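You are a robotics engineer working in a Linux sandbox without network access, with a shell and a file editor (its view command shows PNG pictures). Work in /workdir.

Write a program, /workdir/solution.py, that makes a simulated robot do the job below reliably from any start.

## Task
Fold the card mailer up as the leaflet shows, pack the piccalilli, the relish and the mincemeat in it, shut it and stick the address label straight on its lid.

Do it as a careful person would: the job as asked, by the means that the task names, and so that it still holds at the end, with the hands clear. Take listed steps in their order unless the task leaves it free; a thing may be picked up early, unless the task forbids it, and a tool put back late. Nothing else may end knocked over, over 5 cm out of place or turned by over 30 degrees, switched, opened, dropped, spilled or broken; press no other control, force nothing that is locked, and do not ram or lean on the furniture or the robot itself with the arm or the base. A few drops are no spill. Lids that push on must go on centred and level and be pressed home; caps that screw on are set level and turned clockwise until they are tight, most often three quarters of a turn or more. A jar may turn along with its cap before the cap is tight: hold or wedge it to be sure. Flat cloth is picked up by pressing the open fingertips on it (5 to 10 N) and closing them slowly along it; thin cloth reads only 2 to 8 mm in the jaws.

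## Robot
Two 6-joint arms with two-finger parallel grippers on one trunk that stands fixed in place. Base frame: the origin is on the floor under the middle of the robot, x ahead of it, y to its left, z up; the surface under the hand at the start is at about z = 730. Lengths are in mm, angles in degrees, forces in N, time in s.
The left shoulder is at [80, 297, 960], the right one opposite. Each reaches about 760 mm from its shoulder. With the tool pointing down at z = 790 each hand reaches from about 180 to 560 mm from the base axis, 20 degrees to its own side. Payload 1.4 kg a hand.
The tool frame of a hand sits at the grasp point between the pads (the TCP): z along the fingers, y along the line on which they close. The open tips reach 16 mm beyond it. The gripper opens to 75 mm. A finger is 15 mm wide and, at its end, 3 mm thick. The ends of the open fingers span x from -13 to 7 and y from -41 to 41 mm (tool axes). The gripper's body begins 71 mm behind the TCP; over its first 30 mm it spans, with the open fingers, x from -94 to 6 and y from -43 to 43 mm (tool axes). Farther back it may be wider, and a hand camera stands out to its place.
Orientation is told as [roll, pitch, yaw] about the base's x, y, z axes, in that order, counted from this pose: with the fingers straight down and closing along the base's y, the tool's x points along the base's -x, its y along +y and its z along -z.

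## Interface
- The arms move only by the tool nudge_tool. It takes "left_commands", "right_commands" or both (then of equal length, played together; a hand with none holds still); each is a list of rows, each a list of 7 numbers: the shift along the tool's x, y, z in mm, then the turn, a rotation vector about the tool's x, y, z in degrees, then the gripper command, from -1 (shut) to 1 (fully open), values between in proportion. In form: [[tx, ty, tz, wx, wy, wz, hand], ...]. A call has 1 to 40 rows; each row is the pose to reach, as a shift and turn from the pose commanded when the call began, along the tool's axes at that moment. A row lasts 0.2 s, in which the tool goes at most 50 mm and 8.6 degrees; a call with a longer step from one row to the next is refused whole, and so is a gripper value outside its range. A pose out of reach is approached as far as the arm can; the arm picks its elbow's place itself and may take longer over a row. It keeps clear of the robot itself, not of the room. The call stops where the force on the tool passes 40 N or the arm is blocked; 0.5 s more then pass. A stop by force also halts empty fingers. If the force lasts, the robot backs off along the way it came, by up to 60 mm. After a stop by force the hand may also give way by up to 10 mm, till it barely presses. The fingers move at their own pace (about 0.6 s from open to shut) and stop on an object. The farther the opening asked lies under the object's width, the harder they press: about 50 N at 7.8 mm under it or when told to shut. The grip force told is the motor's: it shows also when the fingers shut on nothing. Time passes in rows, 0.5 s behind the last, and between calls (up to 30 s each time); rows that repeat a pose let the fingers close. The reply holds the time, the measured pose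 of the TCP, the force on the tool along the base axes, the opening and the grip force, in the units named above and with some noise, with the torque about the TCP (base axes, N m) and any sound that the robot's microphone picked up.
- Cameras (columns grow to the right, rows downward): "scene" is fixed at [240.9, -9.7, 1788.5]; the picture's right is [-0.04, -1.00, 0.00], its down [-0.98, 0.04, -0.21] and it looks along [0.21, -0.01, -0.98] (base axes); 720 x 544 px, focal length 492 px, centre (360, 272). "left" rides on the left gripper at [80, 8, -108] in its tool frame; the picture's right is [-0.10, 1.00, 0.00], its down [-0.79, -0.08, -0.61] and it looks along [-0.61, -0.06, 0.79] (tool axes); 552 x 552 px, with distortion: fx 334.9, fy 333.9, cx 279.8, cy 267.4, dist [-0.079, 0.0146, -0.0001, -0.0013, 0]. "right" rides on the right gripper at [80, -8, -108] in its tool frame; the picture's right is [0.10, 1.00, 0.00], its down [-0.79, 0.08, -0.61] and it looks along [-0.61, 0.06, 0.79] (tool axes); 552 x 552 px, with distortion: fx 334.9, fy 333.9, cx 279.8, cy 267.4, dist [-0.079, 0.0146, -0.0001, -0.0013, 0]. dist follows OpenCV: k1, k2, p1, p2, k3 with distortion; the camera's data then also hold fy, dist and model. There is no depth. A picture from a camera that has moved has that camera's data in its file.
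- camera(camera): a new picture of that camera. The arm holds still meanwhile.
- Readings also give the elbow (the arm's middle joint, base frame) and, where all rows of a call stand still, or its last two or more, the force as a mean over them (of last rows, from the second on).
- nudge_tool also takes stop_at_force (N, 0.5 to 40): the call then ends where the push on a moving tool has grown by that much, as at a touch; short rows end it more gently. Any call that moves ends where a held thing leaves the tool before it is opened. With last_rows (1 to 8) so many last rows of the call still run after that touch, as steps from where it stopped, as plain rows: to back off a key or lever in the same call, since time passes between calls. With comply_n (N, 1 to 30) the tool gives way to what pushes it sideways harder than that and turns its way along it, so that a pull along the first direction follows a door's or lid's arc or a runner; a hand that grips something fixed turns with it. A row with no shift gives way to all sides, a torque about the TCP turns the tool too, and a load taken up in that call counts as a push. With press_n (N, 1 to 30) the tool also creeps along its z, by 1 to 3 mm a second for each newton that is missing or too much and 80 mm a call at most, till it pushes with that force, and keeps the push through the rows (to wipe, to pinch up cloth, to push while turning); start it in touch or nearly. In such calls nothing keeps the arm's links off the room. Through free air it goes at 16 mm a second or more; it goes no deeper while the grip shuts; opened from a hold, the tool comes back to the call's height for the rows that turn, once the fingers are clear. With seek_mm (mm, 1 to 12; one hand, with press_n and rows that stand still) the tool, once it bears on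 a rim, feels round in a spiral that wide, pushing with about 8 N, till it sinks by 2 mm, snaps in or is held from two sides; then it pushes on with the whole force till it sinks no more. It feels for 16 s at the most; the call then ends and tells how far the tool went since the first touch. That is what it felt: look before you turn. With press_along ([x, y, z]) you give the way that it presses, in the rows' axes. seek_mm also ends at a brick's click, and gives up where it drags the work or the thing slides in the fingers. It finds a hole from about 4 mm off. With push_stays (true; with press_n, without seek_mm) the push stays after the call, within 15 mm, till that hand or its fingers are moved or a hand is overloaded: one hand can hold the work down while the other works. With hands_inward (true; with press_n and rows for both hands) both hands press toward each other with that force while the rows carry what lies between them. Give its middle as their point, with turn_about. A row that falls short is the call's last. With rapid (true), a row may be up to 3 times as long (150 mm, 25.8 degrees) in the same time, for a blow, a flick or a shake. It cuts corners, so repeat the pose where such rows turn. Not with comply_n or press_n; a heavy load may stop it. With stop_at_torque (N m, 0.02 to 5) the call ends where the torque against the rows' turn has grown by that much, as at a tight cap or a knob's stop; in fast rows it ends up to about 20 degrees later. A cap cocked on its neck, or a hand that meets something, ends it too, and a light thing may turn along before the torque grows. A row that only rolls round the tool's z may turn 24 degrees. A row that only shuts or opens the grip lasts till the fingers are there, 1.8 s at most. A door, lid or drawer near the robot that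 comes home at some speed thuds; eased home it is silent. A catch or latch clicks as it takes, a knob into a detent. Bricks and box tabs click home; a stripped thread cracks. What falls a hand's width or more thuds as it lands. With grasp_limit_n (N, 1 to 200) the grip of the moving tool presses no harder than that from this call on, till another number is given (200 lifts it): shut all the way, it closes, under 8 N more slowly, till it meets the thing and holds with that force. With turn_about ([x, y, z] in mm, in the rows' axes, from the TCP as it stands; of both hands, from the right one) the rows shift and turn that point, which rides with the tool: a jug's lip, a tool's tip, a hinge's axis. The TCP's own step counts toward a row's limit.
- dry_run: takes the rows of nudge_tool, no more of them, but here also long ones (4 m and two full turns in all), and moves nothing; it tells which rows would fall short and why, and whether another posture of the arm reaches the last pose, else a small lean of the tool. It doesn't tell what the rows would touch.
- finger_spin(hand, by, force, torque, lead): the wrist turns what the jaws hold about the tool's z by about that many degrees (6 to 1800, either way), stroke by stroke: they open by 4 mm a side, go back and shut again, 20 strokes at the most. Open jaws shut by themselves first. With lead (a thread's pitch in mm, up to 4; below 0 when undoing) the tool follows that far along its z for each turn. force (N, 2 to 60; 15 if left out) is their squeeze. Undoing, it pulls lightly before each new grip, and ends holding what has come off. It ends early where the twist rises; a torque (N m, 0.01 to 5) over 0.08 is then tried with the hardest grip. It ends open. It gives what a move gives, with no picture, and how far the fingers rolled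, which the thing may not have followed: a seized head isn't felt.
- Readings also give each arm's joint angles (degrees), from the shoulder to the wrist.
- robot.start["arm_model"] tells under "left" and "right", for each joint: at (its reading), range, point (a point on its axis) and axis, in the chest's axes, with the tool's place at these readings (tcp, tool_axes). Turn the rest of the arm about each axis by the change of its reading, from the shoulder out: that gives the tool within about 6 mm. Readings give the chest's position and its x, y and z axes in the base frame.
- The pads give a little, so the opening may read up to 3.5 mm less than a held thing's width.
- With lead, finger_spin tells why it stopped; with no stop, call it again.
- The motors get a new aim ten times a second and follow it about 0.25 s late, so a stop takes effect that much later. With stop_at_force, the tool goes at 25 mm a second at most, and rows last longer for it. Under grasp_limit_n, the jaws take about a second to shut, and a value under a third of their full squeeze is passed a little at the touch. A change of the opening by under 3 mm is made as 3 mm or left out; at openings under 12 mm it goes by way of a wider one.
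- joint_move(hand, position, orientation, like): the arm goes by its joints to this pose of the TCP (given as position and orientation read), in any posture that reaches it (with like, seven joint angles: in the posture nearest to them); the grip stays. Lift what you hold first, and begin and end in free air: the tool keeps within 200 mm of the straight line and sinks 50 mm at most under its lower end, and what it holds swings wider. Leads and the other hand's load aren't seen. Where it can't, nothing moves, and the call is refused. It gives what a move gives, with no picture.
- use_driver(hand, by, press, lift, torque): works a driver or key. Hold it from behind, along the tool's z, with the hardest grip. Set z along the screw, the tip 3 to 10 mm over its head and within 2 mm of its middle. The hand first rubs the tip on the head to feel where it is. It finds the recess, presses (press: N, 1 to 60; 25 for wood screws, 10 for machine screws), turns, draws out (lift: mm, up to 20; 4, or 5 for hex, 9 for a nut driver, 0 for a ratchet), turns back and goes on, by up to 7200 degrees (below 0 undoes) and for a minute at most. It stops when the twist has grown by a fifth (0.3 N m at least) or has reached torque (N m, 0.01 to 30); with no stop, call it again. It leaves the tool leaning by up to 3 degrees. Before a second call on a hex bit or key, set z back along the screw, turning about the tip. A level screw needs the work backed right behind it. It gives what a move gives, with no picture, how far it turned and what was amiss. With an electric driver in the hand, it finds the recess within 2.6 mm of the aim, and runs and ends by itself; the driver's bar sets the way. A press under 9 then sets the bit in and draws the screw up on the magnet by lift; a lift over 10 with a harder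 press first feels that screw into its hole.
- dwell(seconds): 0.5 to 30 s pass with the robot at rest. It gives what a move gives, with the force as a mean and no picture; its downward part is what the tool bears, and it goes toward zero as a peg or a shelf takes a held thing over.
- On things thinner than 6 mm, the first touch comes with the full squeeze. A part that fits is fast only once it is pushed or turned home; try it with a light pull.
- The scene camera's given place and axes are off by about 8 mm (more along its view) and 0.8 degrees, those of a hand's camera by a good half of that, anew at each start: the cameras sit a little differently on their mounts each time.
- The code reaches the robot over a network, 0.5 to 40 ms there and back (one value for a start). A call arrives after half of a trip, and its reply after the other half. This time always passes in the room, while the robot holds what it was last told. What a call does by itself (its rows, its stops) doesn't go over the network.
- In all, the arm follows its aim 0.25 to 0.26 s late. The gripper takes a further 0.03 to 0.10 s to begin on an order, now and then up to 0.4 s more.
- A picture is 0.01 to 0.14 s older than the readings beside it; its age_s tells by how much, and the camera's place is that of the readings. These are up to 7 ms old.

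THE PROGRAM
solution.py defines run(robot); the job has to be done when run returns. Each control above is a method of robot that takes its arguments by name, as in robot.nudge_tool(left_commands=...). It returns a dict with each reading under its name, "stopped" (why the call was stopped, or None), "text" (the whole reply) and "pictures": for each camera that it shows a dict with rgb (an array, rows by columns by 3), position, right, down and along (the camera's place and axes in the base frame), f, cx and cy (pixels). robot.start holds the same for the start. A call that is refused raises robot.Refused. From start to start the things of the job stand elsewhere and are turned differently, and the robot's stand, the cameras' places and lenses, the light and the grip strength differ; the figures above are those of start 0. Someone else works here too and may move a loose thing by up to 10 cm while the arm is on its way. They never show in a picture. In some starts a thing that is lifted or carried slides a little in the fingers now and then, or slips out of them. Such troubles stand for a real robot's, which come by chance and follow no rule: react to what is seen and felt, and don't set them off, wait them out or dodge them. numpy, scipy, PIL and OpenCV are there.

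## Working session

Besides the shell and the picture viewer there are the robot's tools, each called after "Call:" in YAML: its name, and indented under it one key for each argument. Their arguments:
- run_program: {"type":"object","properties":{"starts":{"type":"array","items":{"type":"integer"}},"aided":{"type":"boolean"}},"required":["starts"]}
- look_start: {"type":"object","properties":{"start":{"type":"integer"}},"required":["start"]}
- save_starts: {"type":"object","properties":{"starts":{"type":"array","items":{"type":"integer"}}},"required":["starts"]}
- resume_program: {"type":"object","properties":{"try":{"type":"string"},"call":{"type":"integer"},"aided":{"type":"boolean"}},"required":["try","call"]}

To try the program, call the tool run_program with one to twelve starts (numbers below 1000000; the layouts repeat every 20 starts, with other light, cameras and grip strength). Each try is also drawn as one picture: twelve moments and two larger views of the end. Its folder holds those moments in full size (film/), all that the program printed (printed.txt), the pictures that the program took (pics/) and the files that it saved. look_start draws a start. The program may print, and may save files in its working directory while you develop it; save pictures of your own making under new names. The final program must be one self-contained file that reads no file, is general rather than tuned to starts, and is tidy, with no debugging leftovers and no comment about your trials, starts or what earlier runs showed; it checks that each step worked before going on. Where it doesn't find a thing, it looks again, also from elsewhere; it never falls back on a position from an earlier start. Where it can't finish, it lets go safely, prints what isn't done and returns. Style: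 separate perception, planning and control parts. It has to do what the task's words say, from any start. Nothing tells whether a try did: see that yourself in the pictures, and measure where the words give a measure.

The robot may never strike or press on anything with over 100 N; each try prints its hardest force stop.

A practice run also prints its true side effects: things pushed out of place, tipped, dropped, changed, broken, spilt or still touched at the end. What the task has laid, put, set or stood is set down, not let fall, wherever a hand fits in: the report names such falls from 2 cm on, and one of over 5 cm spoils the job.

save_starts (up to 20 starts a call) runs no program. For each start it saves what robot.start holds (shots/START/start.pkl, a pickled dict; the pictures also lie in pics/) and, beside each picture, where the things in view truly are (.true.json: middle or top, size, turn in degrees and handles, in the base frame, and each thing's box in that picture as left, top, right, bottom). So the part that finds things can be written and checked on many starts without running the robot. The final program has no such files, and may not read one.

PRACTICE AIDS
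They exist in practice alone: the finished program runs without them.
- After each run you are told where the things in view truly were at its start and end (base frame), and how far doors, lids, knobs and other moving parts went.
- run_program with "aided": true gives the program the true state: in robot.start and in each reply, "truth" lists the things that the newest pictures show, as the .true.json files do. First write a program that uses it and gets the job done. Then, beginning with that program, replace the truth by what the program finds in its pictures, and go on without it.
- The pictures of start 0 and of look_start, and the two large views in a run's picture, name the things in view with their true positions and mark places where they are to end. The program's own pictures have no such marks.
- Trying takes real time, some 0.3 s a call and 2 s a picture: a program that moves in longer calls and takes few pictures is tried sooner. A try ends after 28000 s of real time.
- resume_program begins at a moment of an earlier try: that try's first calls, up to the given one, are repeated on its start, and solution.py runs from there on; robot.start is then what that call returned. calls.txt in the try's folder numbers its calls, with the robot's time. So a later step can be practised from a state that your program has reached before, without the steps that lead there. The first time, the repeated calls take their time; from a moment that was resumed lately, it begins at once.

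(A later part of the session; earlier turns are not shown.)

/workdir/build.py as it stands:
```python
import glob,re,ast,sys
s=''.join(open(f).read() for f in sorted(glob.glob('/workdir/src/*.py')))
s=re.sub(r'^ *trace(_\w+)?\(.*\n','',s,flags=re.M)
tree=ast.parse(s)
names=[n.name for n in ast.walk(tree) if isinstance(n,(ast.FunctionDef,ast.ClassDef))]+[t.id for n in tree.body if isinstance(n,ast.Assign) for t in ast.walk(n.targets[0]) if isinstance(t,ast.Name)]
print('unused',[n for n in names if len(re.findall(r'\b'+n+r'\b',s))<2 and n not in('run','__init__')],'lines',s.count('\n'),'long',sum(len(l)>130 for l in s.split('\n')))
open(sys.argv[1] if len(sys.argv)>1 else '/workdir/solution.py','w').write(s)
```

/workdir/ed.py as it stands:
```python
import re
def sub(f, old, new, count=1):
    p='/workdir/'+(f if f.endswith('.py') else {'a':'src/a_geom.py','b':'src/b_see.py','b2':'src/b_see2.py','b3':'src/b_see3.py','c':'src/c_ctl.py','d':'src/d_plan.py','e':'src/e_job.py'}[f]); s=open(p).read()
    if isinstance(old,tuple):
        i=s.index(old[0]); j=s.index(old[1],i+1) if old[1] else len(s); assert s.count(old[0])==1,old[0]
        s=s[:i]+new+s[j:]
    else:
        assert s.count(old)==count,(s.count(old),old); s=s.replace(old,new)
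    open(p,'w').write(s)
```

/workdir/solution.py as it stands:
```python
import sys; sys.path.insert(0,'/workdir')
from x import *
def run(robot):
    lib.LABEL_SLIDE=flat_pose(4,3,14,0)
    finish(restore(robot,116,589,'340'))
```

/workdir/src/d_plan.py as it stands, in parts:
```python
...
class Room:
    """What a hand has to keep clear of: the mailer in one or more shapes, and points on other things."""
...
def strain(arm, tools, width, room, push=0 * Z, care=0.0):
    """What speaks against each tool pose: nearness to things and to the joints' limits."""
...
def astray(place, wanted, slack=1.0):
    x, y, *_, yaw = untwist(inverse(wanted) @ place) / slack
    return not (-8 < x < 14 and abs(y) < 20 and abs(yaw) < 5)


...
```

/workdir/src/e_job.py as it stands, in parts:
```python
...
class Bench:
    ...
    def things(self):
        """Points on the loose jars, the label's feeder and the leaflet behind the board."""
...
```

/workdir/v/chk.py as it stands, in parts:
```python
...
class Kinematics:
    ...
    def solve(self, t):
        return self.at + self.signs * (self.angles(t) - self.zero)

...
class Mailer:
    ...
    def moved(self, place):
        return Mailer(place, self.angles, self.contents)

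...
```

```bash
cd /workdir && grep -h "SEE.* lid=9[0-9]" runs/1[01]*/log.txt | grep -oE "lid~[0-9]+" | sort | uniq -c | tr '\n' ' '; grep -h "SEE.* lid=9[0-9]" runs/1[01]*/log.txt | wc -l; awk 'length>130 {print FILENAME":"FNR": "$0}' src/*.py; grep -n "#" v/chk.py | grep -vE "# (-----|=====)" | cut -c1-170; grep -nE "trace|truth|print\(|open\(|pickle|import " v/chk.py; sed -n 1,16p v/chk.py; python -m pyflakes v/chk.py 2>&1 | head
```

```text
     15 lid~84      23 lid~85 62
src/b_see.py:198:     STAND_BY_OFFSET = np.array([[5.15, 2.2, 5, 4.1, -1.4, -0.1, 3.2], [5.1, 0, 0, 0, -2.7, 0.6, 0], [0, 4.5, 3.3, -0.6, 0.3, 0, 2.3],
src/b_see2.py:73:         return np.where((self.CHART[cells[..., 0], cells[..., 1]] == np.arange(len(frames))[:, None]) & (share > 0), share, np.inf)
src/b_see2.py:146:                 step = np.linalg.solve(slopes.T * weight @ slopes + np.diag(spread ** -2), slopes.T * weight @ off - x / spread ** 2)
src/b_see3.py:113:     found = [(*max(each, key=lambda f: f[0]), view) for view in views for each in [jar_patches(view, name, board, feeder)] if each]
src/d_plan.py:612:     return [Touch(mailer.point("base", x, s * out, up), 0 * Z, rolled(mailer, side, outer, roll), push * inward - press * Z, width,
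src/e_job.py:316:         return holds._replace(prices=holds.prices + strain(arm, here, holds.width, Room([there.moved(self.mailer.place)], self.things())))
src/e_job.py:865:             ("draw the blank", back < 62 and astray(mailer.place, place, 1 + tries["draw the blank"] / 3), self.draw_mailer, place),
13:# Geometry
204:# The mailer: its origin is the middle of its floor's upper face, x points to the lid, y to the left
325:# Perception
619:# Seeing how the mailer lies and how far it is folded
843:# Seeing the board, the jars and the label
1020:# Control
1303:# Planning
2063:# The job
1:import math
2:import re
3:from collections import Counter, namedtuple
4:from functools import lru_cache, partial
6:import numpy as np
7:import cv2
8:from scipy.optimize import least_squares
9:from scipy.sparse.csgraph import dijkstra
10:from scipy.spatial.transform import Rotation
1519:                trace = np.einsum("aij,bij->ab", before[:, :3, :3], tools[:, :3, :3])
1520:                between = np.degrees(np.arccos(np.clip((trace - 1) / 2, -1, 1)))
2933:                print(f"Could not draw back: {trouble}.")
2951:                print(f"Could not {name}: {trouble}.")
2960:                print(f"Could not stow a hand: {trouble}.")
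2969:        print(f"Nothing is done: {trouble}.")
2974:    print("Not done: " + "; ".join(left) + "." if left else "The mailer is folded, packed, shut and labelled.")
import math
import re
from collections import Counter, namedtuple
from functools import lru_cache, partial

import numpy as np
import cv2
from scipy.optimize import least_squares
from scipy.sparse.csgraph import dijkstra
from scipy.spatial.transform import Rotation

# ======================================================================
# Geometry
# ======================================================================

X, Y, Z = np.eye(3)
python3.13: No module named pyflakes
```

```bash
cd /workdir && sed -n 178,204p src/b_see.py; sed -n 612,614p src/d_plan.py; sed -n 312,316p src/e_job.py
```

```text
        inner, outer = line[:6].mean(0), line[-6:].mean(0)
        if np.linalg.norm(inner - outer) < 25:
            continue
        reach = ((line - outer) @ (inner - outer)).sum() / np.sum((inner - outer) ** 2)
        band = colours[end - 14:end - 4, max(middle - 28, 0):middle + 29].mean(0)
        weight = np.linalg.norm(band - outer, axis=1) > 0.5 * np.linalg.norm(inner - outer)
        side = steps[max(middle - 28, 0) + np.flatnonzero(weight)].mean()
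        found.append(centre + (steps[end - 20] + 0.25 * reach) * ahead + side * across)
    return np.median(found, 0) if found else None


class Calibration:
    """Where an arm's links truly are, given its readings and the side on which its joints' play lies.

    The joints read wrongly by an offset, a sag and a play. The robot makes up for part of that by a shift and turn of
    its stand, which it puts in as one step of the joints, cut short where the arm is nearly stretched."""

    GIVE = vec(0.065, 0.065, 0.065, 0.52, 0.52, 0.52)
    PRIOR = np.r_[[0] * 12, GIVE, -0.22, [-0.08] * 5, [0] * 6]
    SPREAD = np.r_[3.5, 3.5, 6, [0.4] * 3, 1, 0.6, 0.6, [2.7] * 3, 0.5 * GIVE, [0.06] * 6, [2.0] * 3, [0.3] * 3]
    STAND_BY_OFFSET = np.array([[5.15, 2.2, 5, 4.1, -1.4, -0.1, 3.2], [5.1, 0, 0, 0, -2.7, 0.6, 0], [0, 4.5, 3.3, -0.6, 0.3, 0, 2.3],
                                [0] * 7, [0, -0.64, -0.48, 0, 0, 0, -0.84], [1.03, 0, 0, 0, -0.23, 0, 0]])
    LONGEST_STEP = 8.7
    PIVOT = pose(None, (350, 0, 780))
    FINGER_ENDS = (vec(4.5, -38.5, 16.5), vec(4.5, 38.5, 16.5))

    def __init__(self, kin, mount):
    return [Touch(mailer.point("base", x, s * out, up), 0 * Z, rolled(mailer, side, outer, roll), push * inward - press * Z, width,
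                  s, 0.0, leaning(lean)) for out, up, lean, width, push, press, outer, roll in steps]

    def grips(self, arm, there, walls, force):
        """Ways of holding the mailer by a wall at a new place, priced for taking it where it is."""
        holds = by_walls(there, arm.hand, walls, force)
        here = self.mailer.place @ inverse(there.place) @ holds.tools
        return holds._replace(prices=holds.prices + strain(arm, here, holds.width, Room([there.moved(self.mailer.place)], self.things())))
```

```bash
cd /workdir && cat > t.py <<'E'
from ed import sub
sub('b',('    STAND_BY_OFFSET = np.array','    LONGEST_STEP'),'''    STAND_BY_OFFSET = np.array([[5.15, 2.2, 5, 4.1, -1.4, -0.1, 3.2], [5.1, 0, 0, 0, -2.7, 0.6, 0],
                                [0, 4.5, 3.3, -0.6, 0.3, 0, 2.3], [0] * 7,
                                [0, -0.64, -0.48, 0, 0, 0, -0.84], [1.03, 0, 0, 0, -0.23, 0, 0]])
''')
sub('b2','        return np.where((self.CHART[cells[..., 0], cells[..., 1]] == np.arange(len(frames))[:, None]) & (share > 0), share, np.inf)',
'''        met = self.CHART[cells[..., 0], cells[..., 1]] == np.arange(len(frames))[:, None]
        return np.where(met & (share > 0), share, np.inf)''')
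sub('b2','''                step = np.linalg.solve(slopes.T * weight @ slopes + np.diag(spread ** -2), slopes.T * weight @ off - x / spread ** 2)''',
'''                step = np.linalg.solve(slopes.T * weight @ slopes + np.diag(spread ** -2),
                                       slopes.T * weight @ off - x / spread ** 2)''')
sub('b3','for view in views for each in [jar_patches','for view in views\n             for each in [jar_patches')
sub('d','push * inward - press * Z, width,\n                  s, 0.0','push * inward - press * Z,\n                  width, s, 0.0')
sub('e','''        return holds._replace(prices=holds.prices + strain(arm, here, holds.width, Room([there.moved(self.mailer.place)], self.things())))''',
'''        room = Room([there.moved(self.mailer.place)], self.things())
        return holds._replace(prices=holds.prices + strain(arm, here, holds.width, room))''')
sub('e','''        return steps + [
            ("push the blank"''','''        away = astray(mailer.place, place, 1 + tries["draw the blank"] / 3)
        return steps + [
            ("push the blank"''')
sub('e','back < 62 and astray(mailer.place, place, 1 + tries["draw the blank"] / 3), self','back < 62 and away, self')
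E
python t.py; python build.py; python -c "import solution"; cp -r src src_120; cp solution.py v/solution_120.py; df -h /workdir | tail -1
```

```text
unused [] lines 2980 long 0
/dev/vda        252G   11G   71G  13% /
```

Call:
run_program:
  starts: [400,401,402,403,404,405,406,407,408,409]

```text
start 400: the program ran to its end; ended at 1288 s after 664 calls; force stops 0; side effects: none; picture: runs/120_start400/film.png
truly, at the start (base frame, mm): card mailer middle [388.0, 18.0, 740.0], turned -90.0 degrees; piccalilli middle [343.0, 281.0, 758.0], turned -60.0 degrees; card mailer inside top [392.0, 18.0, 742.0], turned -90.0 degrees; relish middle [478.0, 359.0, 758.0], turned -90.0 degrees; mincemeat middle [662.0, 334.0, 755.0], turned 23.0 degrees; address label middle [506.0, -316.0, 814.0], turned -90.0 degrees; card mailer right front ear middle [312.0, -92.0, 740.0], turned to -0.0 degrees (shut 90.0, open 0.0); card mailer right outer wall middle [389.0, -99.0, 740.0], turned to 0.0 degrees (shut 90.0, open 0.0); card mailer right wall top middle [389.0, -129.0, 740.0], turned to -0.0 degrees (shut 90.0, open 0.0); card mailer right inner wall middle [389.0, -158.0, 740.0], turned to -0.0 degrees (shut 90.0, open 0.0); card mailer front wall middle [311.0, 18.0, 740.0], turned to 0.0 degrees (shut 90.0, open 0.0); card mailer right back ear middle [466.0, -91.0, 740.0], turned to 0.0 degrees (shut 90.0, open 0.0); parcel project board middle [455.0, 19.0, 734.0], turned -90.0 degrees; card mailer back wall middle [466.0, 19.0, 740.0], turned to -0.0 degrees (shut 90.0, open 0.0); card mailer left front ear middle [311.0, 127.0, 740.0], turned to -0.0 degrees (shut 90.0, open 0.0); card mailer right lid wing middle [544.0, -79.0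, 740.0], turned to 0.0 degrees (shut 90.0, open 0.0)
truly, at the end (base frame, mm): card mailer middle [374.0, -3.0, 740.0], turned -90.0 degrees; piccalilli middle [442.0, 314.0, 758.0], turned -137.0 degrees; card mailer inside top [378.0, -3.0, 742.0], turned -90.0 degrees; relish middle [361.0, -64.0, 761.0], turned 175.0 degrees; mincemeat middle [371.0, 44.0, 761.0], turned -65.0 degrees; address label middle [506.0, -316.0, 814.0], turned -90.0 degrees; label feeder middle [558.0, -316.0, 776.0], turned -90.0 degrees
truly, parts that move: card mailer right front ear turns from 90 (shut) to 0 (open) degrees: -0 at the start, -2.2 to 165 on the way, 89.4 at the end; card mailer right outer wall turns from 90 (shut) to 0 (open) degrees: 0 at the start, 0 to 90.5 on the way, 89.5 at the end; card mailer right wall top turns from 90 (shut) to 0 (open) degrees: -0 at the start, -0 to 99.1 on the way, 82.6 at the end; card mailer right inner wall turns from 90 (shut) to 0 (open) degrees: -0 at the start, -0 to 109.3 on the way, 96.5 at the end; card mailer front wall turns from 90 (shut) to 0 (open) degrees: 0 at the start, 0 to 135.5 on the way, 89.4 at the end; card mailer right back ear turns from 90 (shut) to 0 (open) degrees: 0 at the start, -39.4 to 155.9 on the way, 89.4 at the end; card mailer back wall turns from 90 (shut) to 0 (open) degrees: -0 at the start, -0 to 151.9 on the way, 89.4 at the end; card mailer left front ear turns from 90 (shut) to 0 (open) degrees: -0 at the start, -2.2 to 164.3 on the way, 89.4 at the end
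Not done: pack the piccalilli; pack the relish; fold the left wing; fold the right wing; fold the tuck flap; shut the lid; stick the label on.

start 401: the program ran to its end; ended at 1446 s after 683 calls; force stops 0; side effects: none; picture: runs/120_start401/film.png
truly, at the start (base frame, mm): card mailer middle [290.0, -125.0, 740.0], turned -90.0 degrees; piccalilli middle [212.0, 118.0, 758.0], turned -69.0 degrees; card mailer inside top [294.0, -125.0, 742.0], turned -90.0 degrees; relish middle [216.0, 194.0, 758.0], turned 151.0 degrees; mincemeat middle [531.0, 205.0, 758.0], turned 2.0 degrees; address label middle [408.0, -460.0, 814.0], turned -90.0 degrees; card mailer left inner wall middle [289.0, 51.0, 740.0], turned to -0.0 degrees (shut 90.0, open 0.0); card mailer left wall top middle [290.0, 22.0, 740.0], turned to -0.0 degrees (shut 90.0, open 0.0); card mailer left outer wall middle [290.0, -8.0, 740.0], turned to 0.0 degrees (shut 90.0, open 0.0); card mailer left front ear middle [213.0, -16.0, 740.0], turned to -0.0 degrees (shut 90.0, open 0.0); card mailer right back ear middle [367.0, -235.0, 740.0], turned to 0.0 degrees (shut 90.0, open 0.0); card mailer left back ear middle [366.0, -15.0, 740.0], turned to 0.0 degrees (shut 90.0, open 0.0); card mailer right wall top middle [291.0, -273.0, 740.0], turned to -0.0 degrees (shut 90.0, open 0.0); card mailer right outer wall middle [291.0, -243.0, 740.0], turned to 0.0 degrees (shut 90.0, open 0.0); card mailer right inner wall middle [291.0, -302.0, 740.0], turned to -0.0 degrees (shut 90.0, open 0.0); card mailer right lid wing middle [446.0, -223.0, 740.0], turned to 0.0 degrees (shut 90.0, open 0.0)
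truly, at the end (base frame, mm): address label middle [379.0, 30.0, 793.0], turned -89.0 degrees; label feeder middle [460.0, -459.0, 776.0], turned -89.0 degrees; card mailer left wall top middle [385.0, 130.0, 794.0], turned to 84.4 degrees (shut 90.0, open 0.0); card mailer left outer wall middle [386.0, 133.0, 767.0], turned to 89.5 degrees (shut 90.0, open 0.0); card mailer left inner wall middle [385.0, 126.0, 768.0], turned to 94.8 degrees (shut 90.0, open 0.0); card mailer left lid wing middle [386.0, 121.0, 772.0], turned to 92.7 degrees (shut 90.0, open 0.0)
truly, parts that move: card mailer left inner wall turns from 90 (shut) to 0 (open) degrees: -0 at the start, -0 to 108.4 on the way, 94.8 at the end; card mailer left wall top turns from 90 (shut) to 0 (open) degrees: -0 at the start, -0.3 to 97.3 on the way, 84.4 at the end; card mailer left outer wall turns from 90 (shut) to 0 (open) degrees: 0 at the start, -1.4 to 90.5 on the way, 89.5 at the end; card mailer left front ear turns from 90 (shut) to 0 (open) degrees: -0 at the start, -2.8 to 154.7 on the way, 89.4 at the end; card mailer right back ear turns from 90 (shut) to 0 (open) degrees: 0 at the start, -36.6 to 158 on the way, 89.4 at the end; card mailer left back ear turns from 90 (shut) to 0 (open) degrees: 0 at the start, -16.9 to 155.3 on the way, 89.4 at the end; card mailer right wall top turns from 90 (shut) to 0 (open) degrees: -0 at the start, -0 to 99.2 on the way, 90.2 at the end; card mailer right outer wall turns from 90 (shut) to 0 (open) degrees: 0 at the start, 0 to 90.5 on the way, 89.5 at the end
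on 'remap'
.
Could not right the back wall: OpenCV(4.12.0) /io/opencv/modules/imgproc/src/imgwarp.cpp:1703: error: (-215:Assertion failed) !_map1.empty() in function 'remap'
.
Could not fold the right wall: OpenCV(4.12.0) /io/opencv/modules/imgproc/src/imgwarp.cpp:1703: error: (-215:Assertion failed) !_map1.empty() in function 'remap'
.
Could not fold the left wall: OpenCV(4.12.0) /io/opencv/modules/imgproc/src/imgwarp.cpp:1703: error: (-215:Assertion failed) !_map1.empty() in function 'remap'
.
Could not fold the right wall: OpenCV(4.12.0) /io/opencv/modules/imgproc/src/imgwarp.cpp:1703: error: (-215:Assertion failed) !_map1.empty() in function 'remap'
.
Could not fold the left wall: OpenCV(4.12.0) /io/opencv/modules/imgproc/src/imgwarp.cpp:1703: error: (-215:Assertion failed) !_map1.empty() in function 'remap'
.
Could not fold the right wall: OpenCV(4.12.0) /io/opencv/modules/imgproc/src/imgwarp.cpp:1703: error: (-215:Assertion failed) !_map1.empty() in function 'remap'
.
Could not fold the left wall: OpenCV(4.12.0) /io/opencv/modules/imgproc/src/imgwarp.cpp:1703: error: (-215:Assertion failed) !_map1.empty() in function 'remap'
.
Could not fold the right wall: OpenCV(4.12.0) /io/opencv/modules/imgproc/src/imgwarp.cpp:1703: error: (-215:Assertion failed) !_map1.empty() in function 'remap'
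.
Could not fold the left wall: OpenCV(4.12.0) /io/opencv/modules/imgproc/src/imgwarp.cpp:1703: error: (-215:Assertion failed) !_map1.empty() in function 'remap'
.
Could not fold the right wall: OpenCV(4.12.0) /io/opencv/modules/imgproc/src/imgwarp.cpp:1703: error: (-215:Assertion failed) !_map1.empty() in function 'remap'
.
Could not fold the left wall: OpenCV(4.12.0) /io/opencv/modules/imgproc/src/imgwarp.cpp:1703: error: (-215:Assertion failed) !_map1.empty() in function 'remap'
.
Could not fold the right wall: OpenCV(4.12.0) /io/opencv/modules/imgproc/src/imgwarp.cpp:1703: error: (-215:Assertion failed) !_map1.empty() in function 'remap'
.
Could not fold the left wall: OpenCV(4.12.0) /io/opencv/modules/imgproc/src/imgwarp.cpp:1703: error: (-215:Assertion failed) !_map1.empty() in function 'remap'
.
Could not fold the right wall: OpenCV(4.12.0) /io/opencv/modules/imgproc/src/imgwarp.cpp:1703: error: (-215:Assertion failed) !_map1.empty() in function 'remap'
.
Could not fold the left wall: OpenCV(4.12.0) /io/opencv/modules/imgproc/src/imgwarp.cpp:1703: error: (-215:Assertion failed) !_map1.empty() in function 'remap'
.
The mailer is folded, packed, shut and labelled.

start 402: the program ran to its end; ended at 1422 s after 652 calls; force stops 0; side effects: none; picture: runs/120_start402/film.png
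truly, at the start (base frame, mm): card mailer middle [347.0, -30.0, 740.0], turned -90.0 degrees; piccalilli middle [341.0, 287.0, 758.0], turned 177.0 degrees; card mailer inside top [351.0, -30.0, 742.0], turned -90.0 degrees; relish middle [282.0, 208.0, 758.0], turned -91.0 degrees; mincemeat middle [600.0, 274.0, 758.0], turned -96.0 degrees; address label middle [461.0, -365.0, 814.0], turned -90.0 degrees; card mailer front wall middle [269.0, -29.0, 740.0], turned to 0.0 degrees (shut 90.0, open 0.0); card mailer right front ear middle [270.0, -139.0, 740.0], turned to -0.0 degrees (shut 90.0, open 0.0); card mailer right outer wall middle [346.0, -147.0, 740.0], turned to 0.0 degrees (shut 90.0, open 0.0); card mailer left front ear middle [271.0, 81.0, 740.0], turned to -0.0 degrees (shut 90.0, open 0.0); card mailer right wall top middle [346.0, -177.0, 740.0], turned to -0.0 degrees (shut 90.0, open 0.0); parcel project board middle [414.0, -30.0, 734.0], turned -90.0 degrees; card mailer back wall middle [425.0, -30.0, 740.0], turned to -0.0 degrees (shut 90.0, open 0.0); card mailer left outer wall middle [347.0, 88.0, 740.0], turned to 0.0 degrees (shut 90.0, open 0.0); card mailer right inner wall middle [346.0, -206.0, 740.0], turned to -0.0 degrees (shut 90.0, open 0.0); card mailer right back ear middle [423.0, -140.0, 740.0], turned to 0.0 degrees (shut 90.0, open 0.0)
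truly, at the end (base frame, mm): address label middle [393.0, 17.0, 793.0], turned -89.0 degrees; label feeder middle [514.0, -366.0, 776.0], turned -90.0 degrees; card mailer left wall top middle [391.0, 130.0, 793.0], turned to 91.8 degrees (shut 90.0, open 0.0); card mailer left outer wall middle [391.0, 133.0, 767.0], turned to 89.5 degrees (shut 90.0, open 0.0); card mailer left inner wall middle [391.0, 126.0, 768.0], turned to 87.4 degrees (shut 90.0, open 0.0); card mailer left lid wing middle [392.0, 121.0, 772.0], turned to 91.9 degrees (shut 90.0, open 0.0)
truly, parts that move: card mailer front wall turns from 90 (shut) to 0 (open) degrees: 0 at the start, 0 to 136.5 on the way, 89.3 at the end; card mailer right front ear turns from 90 (shut) to 0 (open) degrees: -0 at the start, -3.9 to 164.5 on the way, 89.4 at the end; card mailer right outer wall turns from 90 (shut) to 0 (open) degrees: 0 at the start, 0 to 90.5 on the way, 89.5 at the end; card mailer left front ear turns from 90 (shut) to 0 (open) degrees: -0 at the start, -3.9 to 168 on the way, 89.7 at the end; card mailer right wall top turns from 90 (shut) to 0 (open) degrees: -0 at the start, -0 to 98.3 on the way, 85 at the end; card mailer back wall turns from 90 (shut) to 0 (open) degrees: -0 at the start, -0 to 150 on the way, 91.2 at the end; card mailer left outer wall turns from 90 (shut) to 0 (open) degrees: 0 at the start, -0.8 to 90.5 on the way, 89.5 at the end; card mailer right inner wall turns from 90 (shut) to 0 (open) degrees: -0 at the start, -0 to 108.6 on the way, 94.2 at the end
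The mailer is folded, packed, shut and labelled.

start 403: the program ran to its end; ended at 1436 s after 674 calls; force stops 0; side effects: none; picture: runs/120_start403/film.png
truly, at the start (base frame, mm): card mailer middle [349.0, -8.0, 740.0], turned -91.0 degrees; piccalilli middle [260.0, 202.0, 758.0], turned 142.0 degrees; card mailer inside top [353.0, -8.0, 742.0], turned -91.0 degrees; relish middle [445.0, 331.0, 758.0], turned -91.0 degrees; mincemeat middle [607.0, 319.0, 758.0], turned 10.0 degrees; address label middle [460.0, -344.0, 814.0], turned -91.0 degrees; card mailer left inner wall middle [351.0, 169.0, 740.0], turned to -0.0 degrees (shut 90.0, open 0.0); card mailer left wall top middle [351.0, 140.0, 740.0], turned to -0.0 degrees (shut 90.0, open 0.0); card mailer left outer wall middle [350.0, 110.0, 740.0], turned to 0.0 degrees (shut 90.0, open 0.0); card mailer left back ear middle [427.0, 101.0, 740.0], turned to 0.0 degrees (shut 90.0, open 0.0); card mailer left front ear middle [274.0, 103.0, 740.0], turned to -0.0 degrees (shut 90.0, open 0.0); card mailer front wall middle [271.0, -6.0, 740.0], turned to 0.0 degrees (shut 90.0, open 0.0); card mailer right front ear middle [270.0, -116.0, 740.0], turned to -0.0 degrees (shut 90.0, open 0.0); card mailer left lid wing middle [505.0, 89.0, 740.0], turned to 0.0 degrees (shut 90.0, open 0.0); card mailer right outer wall middle [347.0, -125.0, 740.0], turned to 0.0 degrees (shut 90.0, open 0.0); card mailer right wall top middle [346.0, -155.0, 740.0], turned to -0.0 degrees (shut 90.0, open 0.0)
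truly, at the end (base frame, mm): address label middle [380.0, 19.0, 793.0], turned -92.0 degrees; label feeder middle [515.0, -345.0, 776.0], turned -90.0 degrees; card mailer left wall top middle [387.0, 128.0, 793.0], turned to 91.3 degrees (shut 90.0, open 0.0); card mailer left outer wall middle [387.0, 131.0, 767.0], turned to 89.5 degrees (shut 90.0, open 0.0); card mailer left inner wall middle [387.0, 124.0, 768.0], turned to 88.0 degrees (shut 90.0, open 0.0); card mailer left lid wing middle [387.0, 118.0, 772.0], turned to 93.4 degrees (shut 90.0, open 0.0)
truly, parts that move: card mailer left inner wall turns from 90 (shut) to 0 (open) degrees: -0 at the start, -0 to 111.5 on the way, 88 at the end; card mailer left wall top turns from 90 (shut) to 0 (open) degrees: -0 at the start, -0.3 to 99.3 on the way, 91.3 at the end; card mailer left outer wall turns from 90 (shut) to 0 (open) degrees: 0 at the start, -2.1 to 90.5 on the way, 89.5 at the end; card mailer left back ear turns from 90 (shut) to 0 (open) degrees: 0 at the start, -42 to 158.2 on the way, 89.4 at the end; card mailer left front ear turns from 90 (shut) to 0 (open) degrees: -0 at the start, -3.4 to 160.9 on the way, 89.4 at the end; card mailer front wall turns from 90 (shut) to 0 (open) degrees: 0 at the start, 0 to 136.3 on the way, 89.3 at the end; card mailer right front ear turns from 90 (shut) to 0 (open) degrees: -0 at the start, -3.4 to 159.2 on the way, 89.4 at the end; card mailer left lid wing turns from 90 (shut) to 0 (open) degrees: 0 at the start, 0 to 160.3 on the way, 93.4 at the end
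The mailer is folded, packed, shut and labelled.

start 404: the program ran to its end; ended at 1472 s after 659 calls; force stops 0; side effects: none; picture: runs/120_start404/film.png
truly, at the start (base frame, mm): card mailer middle [308.0, -75.0, 740.0], turned -90.0 degrees; piccalilli middle [305.0, 192.0, 758.0], turned 137.0 degrees; card mailer inside top [312.0, -75.0, 742.0], turned -90.0 degrees; relish middle [237.0, 204.0, 758.0], turned -174.0 degrees; mincemeat middle [543.0, 289.0, 758.0], turned -180.0 degrees; address label middle [424.0, -410.0, 814.0], turned -90.0 degrees; card mailer left inner wall middle [309.0, 101.0, 740.0], turned to -0.0 degrees (shut 90.0, open 0.0); card mailer left wall top middle [309.0, 72.0, 740.0], turned to -0.0 degrees (shut 90.0, open 0.0); card mailer left outer wall middle [308.0, 42.0, 740.0], turned to 0.0 degrees (shut 90.0, open 0.0); card mailer left front ear middle [232.0, 35.0, 740.0], turned to -0.0 degrees (shut 90.0, open 0.0); card mailer left back ear middle [385.0, 34.0, 740.0], turned to 0.0 degrees (shut 90.0, open 0.0); card mailer back wall middle [386.0, -75.0, 740.0], turned to -0.0 degrees (shut 90.0, open 0.0); card mailer right outer wall middle [308.0, -193.0, 740.0], turned to 0.0 degrees (shut 90.0, open 0.0); parcel project board middle [375.0, -75.0, 734.0], turned -90.0 degrees; card mailer front wall middle [231.0, -75.0, 740.0], turned to 0.0 degrees (shut 90.0, open 0.0); card mailer right back ear middle [385.0, -185.0, 740.0], turned to 0.0 degrees (shut 90.0, open 0.0)
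truly, at the end (base frame, mm): address label middle [390.0, 21.0, 793.0], turned -91.0 degrees; label feeder middle [478.0, -411.0, 776.0], turned -88.0 degrees; card mailer left wall top middle [387.0, 129.0, 794.0], turned to 90.3 degrees (shut 90.0, open 0.0); card mailer left outer wall middle [387.0, 132.0, 767.0], turned to 89.5 degrees (shut 90.0, open 0.0); card mailer left lid wing middle [388.0, 120.0, 772.0], turned to 92.5 degrees (shut 90.0, open 0.0)
truly, parts that move: card mailer left inner wall turns from 90 (shut) to 0 (open) degrees: -0 at the start, -0 to 109.2 on the way, 88.9 at the end; card mailer left wall top turns from 90 (shut) to 0 (open) degrees: -0 at the start, -0.3 to 99.4 on the way, 90.3 at the end; card mailer left outer wall turns from 90 (shut) to 0 (open) degrees: 0 at the start, -1.2 to 90.5 on the way, 89.5 at the end; card mailer left front ear turns from 90 (shut) to 0 (open) degrees: -0 at the start, -3.5 to 157.7 on the way, 89.4 at the end; card mailer left back ear turns from 90 (shut) to 0 (open) degrees: 0 at the start, -15.8 to 153.1 on the way, 89.4 at the end; card mailer back wall turns from 90 (shut) to 0 (open) degrees: -0 at the start, -0 to 150.7 on the way, 91.2 at the end; card mailer right outer wall turns from 90 (shut) to 0 (open) degrees: 0 at the start, 0 to 90.6 on the way, 89.5 at the end; card mailer front wall turns from 90 (shut) to 0 (open) degrees: 0 at the start, 0 to 136.3 on the way, 89.3 at the end
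The mailer is folded, packed, shut and labelled.

start 405: the program ran to its end; ended at 1367 s after 619 calls; force stops 0; side effects: none; picture: runs/120_start405/film.png
truly, at the start (base frame, mm): card mailer middle [295.0, -37.0, 740.0], turned -91.0 degrees; piccalilli middle [271.0, 256.0, 758.0], turned -127.0 degrees; card mailer inside top [299.0, -37.0, 742.0], turned -91.0 degrees; relish middle [266.0, 326.0, 758.0], turned -174.0 degrees; mincemeat middle [475.0, 251.0, 758.0], turned -76.0 degrees; address label middle [407.0, -373.0, 814.0], turned -91.0 degrees; card mailer right outer wall middle [293.0, -154.0, 740.0], turned to 0.0 degrees (shut 90.0, open 0.0); card mailer back wall middle [373.0, -38.0, 740.0], turned to -0.0 degrees (shut 90.0, open 0.0); card mailer right back ear middle [370.0, -148.0, 740.0], turned to 0.0 degrees (shut 90.0, open 0.0); parcel project board middle [362.0, -38.0, 734.0], turned -91.0 degrees; card mailer left inner wall middle [297.0, 139.0, 740.0], turned to -0.0 degrees (shut 90.0, open 0.0); card mailer right wall top middle [293.0, -184.0, 740.0], turned to -0.0 degrees (shut 90.0, open 0.0); card mailer front wall middle [217.0, -36.0, 740.0], turned to 0.0 degrees (shut 90.0, open 0.0); card mailer left wall top middle [297.0, 110.0, 740.0], turned to -0.0 degrees (shut 90.0, open 0.0); card mailer right front ear middle [217.0, -146.0, 740.0], turned to -0.0 degrees (shut 90.0, open 0.0); card mailer right inner wall middle [293.0, -213.0, 740.0], turned to -0.0 degrees (shut 90.0, open 0.0)
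truly, at the end (base frame, mm): address label middle [383.0, 24.0, 793.0], turned -89.0 degrees; label feeder middle [459.0, -374.0, 776.0], turned -91.0 degrees; card mailer left wall top middle [385.0, 133.0, 794.0], turned to 89.7 degrees (shut 90.0, open 0.0); card mailer left outer wall middle [385.0, 136.0, 767.0], turned to 89.5 degrees (shut 90.0, open 0.0); card mailer left inner wall middle [384.0, 129.0, 768.0], turned to 89.5 degrees (shut 90.0, open 0.0); card mailer left lid wing middle [385.0, 124.0, 772.0], turned to 91.3 degrees (shut 90.0, open 0.0)
truly, parts that move: card mailer right outer wall turns from 90 (shut) to 0 (open) degrees: 0 at the start, 0 to 90.5 on the way, 89.5 at the end; card mailer back wall turns from 90 (shut) to 0 (open) degrees: -0 at the start, -0 to 150.5 on the way, 91.2 at the end; card mailer right back ear turns from 90 (shut) to 0 (open) degrees: 0 at the start, -34.3 to 156 on the way, 89.4 at the end; card mailer left inner wall turns from 90 (shut) to 0 (open) degrees: -0 at the start, -0 to 108.9 on the way, 89.5 at the end; card mailer right wall top turns from 90 (shut) to 0 (open) degrees: -0 at the start, -0 to 97.8 on the way, 84.6 at the end; card mailer front wall turns from 90 (shut) to 0 (open) degrees: 0 at the start, 0 to 135.8 on the way, 89.3 at the end; card mailer left wall top turns from 90 (shut) to 0 (open) degrees: -0 at the start, -0.3 to 99.1 on the way, 89.7 at the end; card mailer right front ear turns from 90 (shut) to 0 (open) degrees: -0 at the start, -2.7 to 163.5 on the way, 89.4 at the end
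The mailer is folded, packed, shut and labelled.

start 406: the program ran to its end; ended at 1450 s after 672 calls; force stops 0; side effects: none; picture: runs/120_start406/film.png
truly, at the start (base frame, mm): card mailer middle [386.0, -10.0, 740.0], turned -91.0 degrees; piccalilli middle [323.0, 312.0, 758.0], turned 46.0 degrees; card mailer inside top [390.0, -10.0, 742.0], turned -91.0 degrees; relish middle [481.0, 329.0, 758.0], turned -91.0 degrees; mincemeat middle [629.0, 330.0, 758.0], turned 54.0 degrees; address label middle [499.0, -346.0, 814.0], turned -91.0 degrees; card mailer right front ear middle [308.0, -119.0, 740.0], turned to -0.0 degrees (shut 90.0, open 0.0); card mailer right outer wall middle [385.0, -128.0, 740.0], turned to 0.0 degrees (shut 90.0, open 0.0); card mailer front wall middle [308.0, -9.0, 740.0], turned to 0.0 degrees (shut 90.0, open 0.0); card mailer right wall top middle [385.0, -158.0, 740.0], turned to -0.0 degrees (shut 90.0, open 0.0); card mailer right inner wall middle [384.0, -187.0, 740.0], turned to -0.0 degrees (shut 90.0, open 0.0); card mailer right back ear middle [462.0, -121.0, 740.0], turned to 0.0 degrees (shut 90.0, open 0.0); parcel project board middle [453.0, -11.0, 734.0], turned -91.0 degrees; card mailer back wall middle [464.0, -11.0, 740.0], turned to -0.0 degrees (shut 90.0, open 0.0); card mailer left front ear middle [310.0, 100.0, 740.0], turned to -0.0 degrees (shut 90.0, open 0.0); card mailer left outer wall middle [387.0, 107.0, 740.0], turned to 0.0 degrees (shut 90.0, open 0.0)
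truly, at the end (base frame, mm): address label middle [384.0, 18.0, 793.0], turned -92.0 degrees; label feeder middle [551.0, -347.0, 776.0], turned -90.0 degrees; card mailer left wall top middle [386.0, 127.0, 793.0], turned to 90.8 degrees (shut 90.0, open 0.0); card mailer left outer wall middle [386.0, 130.0, 767.0], turned to 89.5 degrees (shut 90.0, open 0.0); card mailer left inner wall middle [386.0, 123.0, 768.0], turned to 88.4 degrees (shut 90.0, open 0.0); card mailer left lid wing middle [387.0, 117.0, 772.0], turned to 94.6 degrees (shut 90.0, open 0.0)
truly, parts that move: card mailer right front ear turns from 90 (shut) to 0 (open) degrees: -0 at the start, -2.8 to 156.1 on the way, 89.4 at the end; card mailer right outer wall turns from 90 (shut) to 0 (open) degrees: 0 at the start, 0 to 90.5 on the way, 89.5 at the end; card mailer front wall turns from 90 (shut) to 0 (open) degrees: 0 at the start, 0 to 135.9 on the way, 89.3 at the end; card mailer right wall top turns from 90 (shut) to 0 (open) degrees: -0 at the start, -0.1 to 98.4 on the way, 84.8 at the end; card mailer right inner wall turns from 90 (shut) to 0 (open) degrees: -0 at the start, -0 to 106.8 on the way, 94.3 at the end; card mailer right back ear turns from 90 (shut) to 0 (open) degrees: 0 at the start, -35.7 to 156.4 on the way, 89.4 at the end; card mailer back wall turns from 90 (shut) to 0 (open) degrees: -0 at the start, -0 to 150.9 on the way, 91.2 at the end; card mailer left front ear turns from 90 (shut) to 0 (open) degrees: -0 at the start, -2.8 to 146.6 on the way, 89.4 at the end
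Could not pack the mincemeat: the mincemeat is no longer where it was.
Could not pack the mincemeat: the mincemeat is not in the hand.
The mailer is folded, packed, shut and labelled.

start 407: the program ran to its end; ended at 1358 s after 602 calls; force stops 0; side effects: none; picture: runs/120_start407/film.png
truly, at the start (base frame, mm): card mailer middle [357.0, 18.0, 740.0], turned -90.0 degrees; piccalilli middle [330.0, 373.0, 758.0], turned 3.0 degrees; card mailer inside top [361.0, 18.0, 742.0], turned -90.0 degrees; relish middle [448.0, 358.0, 758.0], turned -90.0 degrees; mincemeat middle [534.0, 308.0, 758.0], turned -75.0 degrees; address label middle [474.0, -317.0, 814.0], turned -90.0 degrees; card mailer left inner wall middle [357.0, 194.0, 740.0], turned to -0.0 degrees (shut 90.0, open 0.0); card mailer left wall top middle [357.0, 165.0, 740.0], turned to -0.0 degrees (shut 90.0, open 0.0); card mailer left outer wall middle [357.0, 135.0, 740.0], turned to 0.0 degrees (shut 90.0, open 0.0); card mailer left front ear middle [280.0, 127.0, 740.0], turned to -0.0 degrees (shut 90.0, open 0.0); label feeder middle [526.0, -317.0, 776.0], turned -90.0 degrees; card mailer left back ear middle [434.0, 128.0, 740.0], turned to 0.0 degrees (shut 90.0, open 0.0); card mailer right inner wall middle [358.0, -159.0, 740.0], turned to -0.0 degrees (shut 90.0, open 0.0); card mailer left lid wing middle [512.0, 117.0, 740.0], turned to 0.0 degrees (shut 90.0, open 0.0); card mailer right wall top middle [358.0, -130.0, 740.0], turned to -0.0 degrees (shut 90.0, open 0.0); card mailer front wall middle [280.0, 17.0, 740.0], turned to 0.0 degrees (shut 90.0, open 0.0)
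truly, at the end (base frame, mm): address label middle [387.0, 16.0, 793.0], turned -88.0 degrees; label feeder middle [527.0, -317.0, 776.0], turned -89.0 degrees; card mailer left wall top middle [385.0, 126.0, 793.0], turned to 90.7 degrees (shut 90.0, open 0.0); card mailer left outer wall middle [385.0, 129.0, 767.0], turned to 89.5 degrees (shut 90.0, open 0.0); card mailer left lid wing middle [385.0, 116.0, 772.0], turned to 93.3 degrees (shut 90.0, open 0.0)
truly, parts that move: card mailer left inner wall turns from 90 (shut) to 0 (open) degrees: -0 at the start, -0 to 109.6 on the way, 88.6 at the end; card mailer left wall top turns from 90 (shut) to 0 (open) degrees: -0 at the start, -0.3 to 99.2 on the way, 90.7 at the end; card mailer left outer wall turns from 90 (shut) to 0 (open) degrees: 0 at the start, -1.3 to 90.5 on the way, 89.5 at the end; card mailer left front ear turns from 90 (shut) to 0 (open) degrees: -0 at the start, -1.6 to 162 on the way, 89.4 at the end; card mailer left back ear turns from 90 (shut) to 0 (open) degrees: 0 at the start, -37.3 to 158.9 on the way, 89.4 at the end; card mailer right inner wall turns from 90 (shut) to 0 (open) degrees: -0 at the start, -0 to 108.3 on the way, 95.4 at the end; card mailer left lid wing turns from 90 (shut) to 0 (open) degrees: 0 at the start, 0 to 160.9 on the way, 93.3 at the end; card mailer right wall top turns from 90 (shut) to 0 (open) degrees: -0 at the start, -0.1 to 97.9 on the way, 83.8 at the end
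The mailer is folded, packed, shut and labelled.

start 408: the program ran to its end; ended at 1386 s after 631 calls; force stops 0; side effects: none; picture: runs/120_start408/film.png
truly, at the start (base frame, mm): card mailer middle [341.0, -46.0, 740.0], turned -90.0 degrees; piccalilli middle [284.0, 245.0, 758.0], turned -86.0 degrees; card mailer inside top [345.0, -46.0, 742.0], turned -90.0 degrees; relish middle [307.0, 318.0, 758.0], turned 2.0 degrees; mincemeat middle [589.0, 244.0, 758.0], turned 176.0 degrees; address label middle [455.0, -382.0, 814.0], turned -90.0 degrees; card mailer front wall middle [264.0, -45.0, 740.0], turned to 0.0 degrees (shut 90.0, open 0.0); card mailer right outer wall middle [340.0, -163.0, 740.0], turned to 0.0 degrees (shut 90.0, open 0.0); card mailer back wall middle [420.0, -46.0, 740.0], turned to -0.0 degrees (shut 90.0, open 0.0); parcel project board middle [408.0, -46.0, 734.0], turned -90.0 degrees; card mailer right front ear middle [264.0, -155.0, 740.0], turned to -0.0 degrees (shut 90.0, open 0.0); card mailer right wall top middle [340.0, -193.0, 740.0], turned to -0.0 degrees (shut 90.0, open 0.0); card mailer right back ear middle [417.0, -156.0, 740.0], turned to 0.0 degrees (shut 90.0, open 0.0); card mailer left outer wall middle [342.0, 72.0, 740.0], turned to 0.0 degrees (shut 90.0, open 0.0); card mailer left front ear middle [266.0, 65.0, 740.0], turned to -0.0 degrees (shut 90.0, open 0.0); card mailer right inner wall middle [340.0, -222.0, 740.0], turned to -0.0 degrees (shut 90.0, open 0.0)
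truly, at the end (base frame, mm): address label middle [387.0, 17.0, 793.0], turned -88.0 degrees; label feeder middle [506.0, -382.0, 776.0], turned -91.0 degrees; card mailer left wall top middle [386.0, 127.0, 794.0], turned to 90.3 degrees (shut 90.0, open 0.0); card mailer left outer wall middle [386.0, 130.0, 767.0], turned to 89.5 degrees (shut 90.0, open 0.0); card mailer left lid wing middle [386.0, 118.0, 772.0], turned to 92.8 degrees (shut 90.0, open 0.0)
truly, parts that move: card mailer front wall turns from 90 (shut) to 0 (open) degrees: 0 at the start, 0 to 135.6 on the way, 89.3 at the end; card mailer right outer wall turns from 90 (shut) to 0 (open) degrees: 0 at the start, 0 to 90.7 on the way, 89.5 at the end; card mailer back wall turns from 90 (shut) to 0 (open) degrees: -0 at the start, -0.1 to 151.7 on the way, 91.2 at the end; card mailer right front ear turns from 90 (shut) to 0 (open) degrees: -0 at the start, -2.4 to 163 on the way, 89.4 at the end; card mailer right wall top turns from 90 (shut) to 0 (open) degrees: -0 at the start, -0 to 98.5 on the way, 84.7 at the end; card mailer right back ear turns from 90 (shut) to 0 (open) degrees: 0 at the start, -38.7 to 166.4 on the way, 89.4 at the end; card mailer left outer wall turns from 90 (shut) to 0 (open) degrees: 0 at the start, -1.8 to 90.6 on the way, 89.5 at the end; card mailer left front ear turns from 90 (shut) to 0 (open) degrees: -0 at the start, -2.4 to 163.2 on the way, 89.5 at the end
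The mailer is folded, packed, shut and labelled.

start 409: the program ran to its end; ended at 1529 s after 695 calls; force stops 0; side effects: none; picture: runs/120_start409/film.png
truly, at the start (base frame, mm): card mailer middle [339.0, -49.0, 740.0], turned -90.0 degrees; piccalilli middle [281.0, 294.0, 758.0], turned -174.0 degrees; card mailer inside top [343.0, -49.0, 742.0], turned -90.0 degrees; relish middle [242.0, 190.0, 758.0], turned -71.0 degrees; mincemeat middle [562.0, 323.0, 758.0], turned -87.0 degrees; address label middle [456.0, -383.0, 814.0], turned -90.0 degrees; card mailer front wall middle [261.0, -49.0, 740.0], turned to 0.0 degrees (shut 90.0, open 0.0); card mailer left inner wall middle [338.0, 128.0, 740.0], turned to -0.0 degrees (shut 90.0, open 0.0); card mailer right outer wall middle [339.0, -166.0, 740.0], turned to 0.0 degrees (shut 90.0, open 0.0); card mailer back wall middle [417.0, -48.0, 740.0], turned to -0.0 degrees (shut 90.0, open 0.0); card mailer right front ear middle [262.0, -159.0, 740.0], turned to -0.0 degrees (shut 90.0, open 0.0); parcel project board middle [406.0, -48.0, 734.0], turned -90.0 degrees; card mailer left wall top middle [338.0, 99.0, 740.0], turned to -0.0 degrees (shut 90.0, open 0.0); card mailer right wall top middle [339.0, -196.0, 740.0], turned to -0.0 degrees (shut 90.0, open 0.0); card mailer right back ear middle [416.0, -158.0, 740.0], turned to 0.0 degrees (shut 90.0, open 0.0); card mailer left outer wall middle [338.0, 69.0, 740.0], turned to 0.0 degrees (shut 90.0, open 0.0)
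truly, at the end (base frame, mm): address label middle [384.0, 18.0, 793.0], turned -86.0 degrees; label feeder middle [508.0, -383.0, 776.0], turned -90.0 degrees; card mailer left wall top middle [380.0, 126.0, 793.0], turned to 91.1 degrees (shut 90.0, open 0.0); card mailer left outer wall middle [380.0, 130.0, 767.0], turned to 89.5 degrees (shut 90.0, open 0.0); card mailer left lid wing middle [381.0, 117.0, 772.0], turned to 92.1 degrees (shut 90.0, open 0.0)
truly, parts that move: card mailer front wall turns from 90 (shut) to 0 (open) degrees: 0 at the start, 0 to 136.7 on the way, 89.3 at the end; card mailer left inner wall turns from 90 (shut) to 0 (open) degrees: -0 at the start, -0 to 110.7 on the way, 88.2 at the end; card mailer right outer wall turns from 90 (shut) to 0 (open) degrees: 0 at the start, 0 to 90.5 on the way, 89.5 at the end; card mailer back wall turns from 90 (shut) to 0 (open) degrees: -0 at the start, -0 to 149.7 on the way, 91.2 at the end; card mailer right front ear turns from 90 (shut) to 0 (open) degrees: -0 at the start, -4.2 to 151.7 on the way, 89.4 at the end; card mailer left wall top turns from 90 (shut) to 0 (open) degrees: -0 at the start, -0.4 to 99.1 on the way, 91.1 at the end; card mailer right wall top turns from 90 (shut) to 0 (open) degrees: -0 at the start, -0 to 97.6 on the way, 81.7 at the end; card mailer right back ear turns from 90 (shut) to 0 (open) degrees: 0 at the start, -31 to 147.8 on the way, 89.5 at the end
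Could not pack the piccalilli: the piccalilli is no longer where it was.
Could not pack the relish: the right hand is held up on its way.
The mailer is folded, packed, shut and labelled.
```

```bash
cd /workdir; head -c 500 runs/120_start401/printed.txt; grep -c Could runs/120_start401/printed.txt; grep Could runs/120_start401/printed.txt | cut -d: -f1 | uniq -c | head -5; grep camera runs/120_start401/calls.txt | awk '{printf "%s ", $1}' | cut -c100-700; echo; echo; grep camera runs/120_start400/calls.txt | awk '{printf "%s ", $1}' | cut -c230-; echo; ls runs/120_start400/pics/*.png | xargs -n1 basename | sed 's/.png//' | tail -70 | tr '\n' ' '; sed -n '/^JAR_SLOTS/,/^def .*pick\|^def over_edge/p' src/d_plan.py | head -50; sed -n '/    def pack(self/,/self.locate(name)/p' src/e_job.py
```

```text
Could not fold the left ears: OpenCV(4.12.0) /io/opencv/modules/imgproc/src/imgwarp.cpp:1703: error: (-215:Assertion failed) !_map1.empty() in function 'remap'
.
Could not right the back wall: OpenCV(4.12.0) /io/opencv/modules/imgproc/src/imgwarp.cpp:1703: error: (-215:Assertion failed) !_map1.empty() in function 'remap'
.
Could not right the back wall: OpenCV(4.12.0) /io/opencv/modules/imgproc/src/imgwarp.cpp:1703: error: (-215:Assertion failed) !_map1.empty() in function 'remap'
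.
Could not ri21
      1 Could not fold the left ears
      6 Could not right the back wall
      1 Could not fold the right wall
      1 Could not fold the left wall
      1 Could not fold the right wall
4 84 86 89 99 106 107 120 121 141 142 162 163 176 177 209 210 230 231 254 255 279 280 281 282 283 284 285 286 287 288 289 290 291 292 308 309 310 311 312 313 314 315 316 317 318 319 320 321 322 323 324 325 326 327 328 329 330 331 332 333 334 335 336 337 338 339 374 375 392 393 427 428 430 436 456 459 460 462 465 485 488 489 491 496 516 518 519 527 553 554 562 590 591 607 608 638 639 641 656 659 676 677 678 681 


07 412 422 424 427 446 448 449 452 454 456 460 470 472 474 476 481 491 493 495 497 501 511 513 515 517 520 530 532 534 536 540 550 552 554 556 558 568 570 572 574 579 589 591 593 595 597 607 609 611 613 616 626 628 630 632 634 644 646 648 650 652 662 

424_left 425_right 427_left 432_left 452_left 455_left 456_right 459_left 464_left 474_left 476_left 479_left 499_left 501_left 502_right 505_left 507_left 509_left 513_left 524_left 526_left 528_left 530_left 535_left 545_left 547_left 549_left 551_left 555_left 566_left 568_left 570_left 572_left 575_left 585_left 587_left 589_left 591_left 595_left 606_left 608_left 610_left 612_left 614_left 624_left 626_left 628_left 630_left 635_left 645_left 647_left 649_left 651_left 654_left 664_left 666_left 668_left 670_left 673_left 683_left 685_left 687_left 689_left 691_left 702_left 704_left 706_left 708_left 710_left 720_left JAR_SLOTS = dict(zip(JARS, ((18, 0), (-2, -43), (-2, 43))))
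JAR_SHORTFALL = 3.5
OVER_WALL = 90 * Z


def jar_slot(name, contents):
    """Where a jar is lowered into the tray: an outer one well clear of the one in the middle."""
    x, y = JAR_SLOTS[name]
    out, (u, v) = np.sign(y), contents.get(JARS[0], JAR_SLOTS[JARS[0]])
    return vec(x, out * np.clip(out * v + math.sqrt(max(49 ** 2 - (x - u) ** 2, 0)), abs(y), 50), 0)


def jar_grasps(arm, jar, leans, width, room, above):
    """For each lean of the hand against the jar, the best grasp of a jar with this pose, and its cost."""
    tools = np.array([drawn_back(jar @ pose(turn(Z, h) @ tool_axes(0, lean), JAR_GRIP), 6 * (max(leans) > 50))
                      for lean in leans for h in range(0, 360, 10)])
    cost = strain(arm, tools, width, room, care=6) + 0.3 * strain(arm, shifted(tools, above), width, room)
    cost = (cost + 0.002 * lean_of(tools[:, :3, :3]) ** 2).reshape(len(leans), -1)
    return tools.reshape(*cost.shape, 4, 4)[range(len(cost)), cost.argmin(1)], cost.min(1)


def jar_transfer(arm, jar, goal, room):
    """The poses in which to take a jar and to set it down at a goal, and their cost. A fallen jar is set down on the
    rim of its foot, so far toward upright that it comes to stand."""
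    fallen = jar[2, 2] < 0.7
    leans = np.arange(-90, 91, 5) if fallen else np.arange(-30, 51, 5)
    picks, first = jar_grasps(arm, jar, leans, 64, room, 35 * Z)
    places, second = jar_grasps(arm, goal, leans, 56, room, OVER_WALL)
    askew = np.abs(leans[:, None] - leans)
    cost = first[:, None] + second + np.where(askew <= 50 * fallen, 0.05 * askew ** 2, np.inf)
    i, j = np.unravel_index(cost.argmin(), cost.shape)
    higher = heading(askew[i, j]) @ (JAR_GRIP[2], JAR_RADIUS, 0) - JAR_GRIP[2]
    return picks[i], shifted(places[j], higher * Z), cost[i, j]


def well_packed(name, jar):
    """Whether a jar with this pose in the mailer stands near its slot, and leaves room for the wings and the tuck flap."""
    x, y, z = jar[:3, 3]
    return jar[2, 2] > 0.9 and z < 12 and -12 < x < 35 and abs(y) < 51 and abs(y - JAR_SLOTS[name][1]) < 12


TWIST_SPOTS = {"left lid wing": [((166, 106), range(-165, -104, 10))], "right lid wing": [((166, -106), range(105, 166, 10))],
               "tuck flap": [((229, y), range(120, 241, 10)) for y in (-35, 0, 35)]}


class Twist:
    """The ways in which a hand can grip a flap and turn it through these shapes of the mailer."""

    def __init__(self, arm, name, mailer, shapes, things):
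        self.arm, self.touches = arm, [Touch(None, None, shape, width=3.0) for shape in shapes]
    def pack(self, name):
        if not all(self.look_in(each) for each in self.upset & set(self.mailer.contents)):
            return
        self.locate(name)
```

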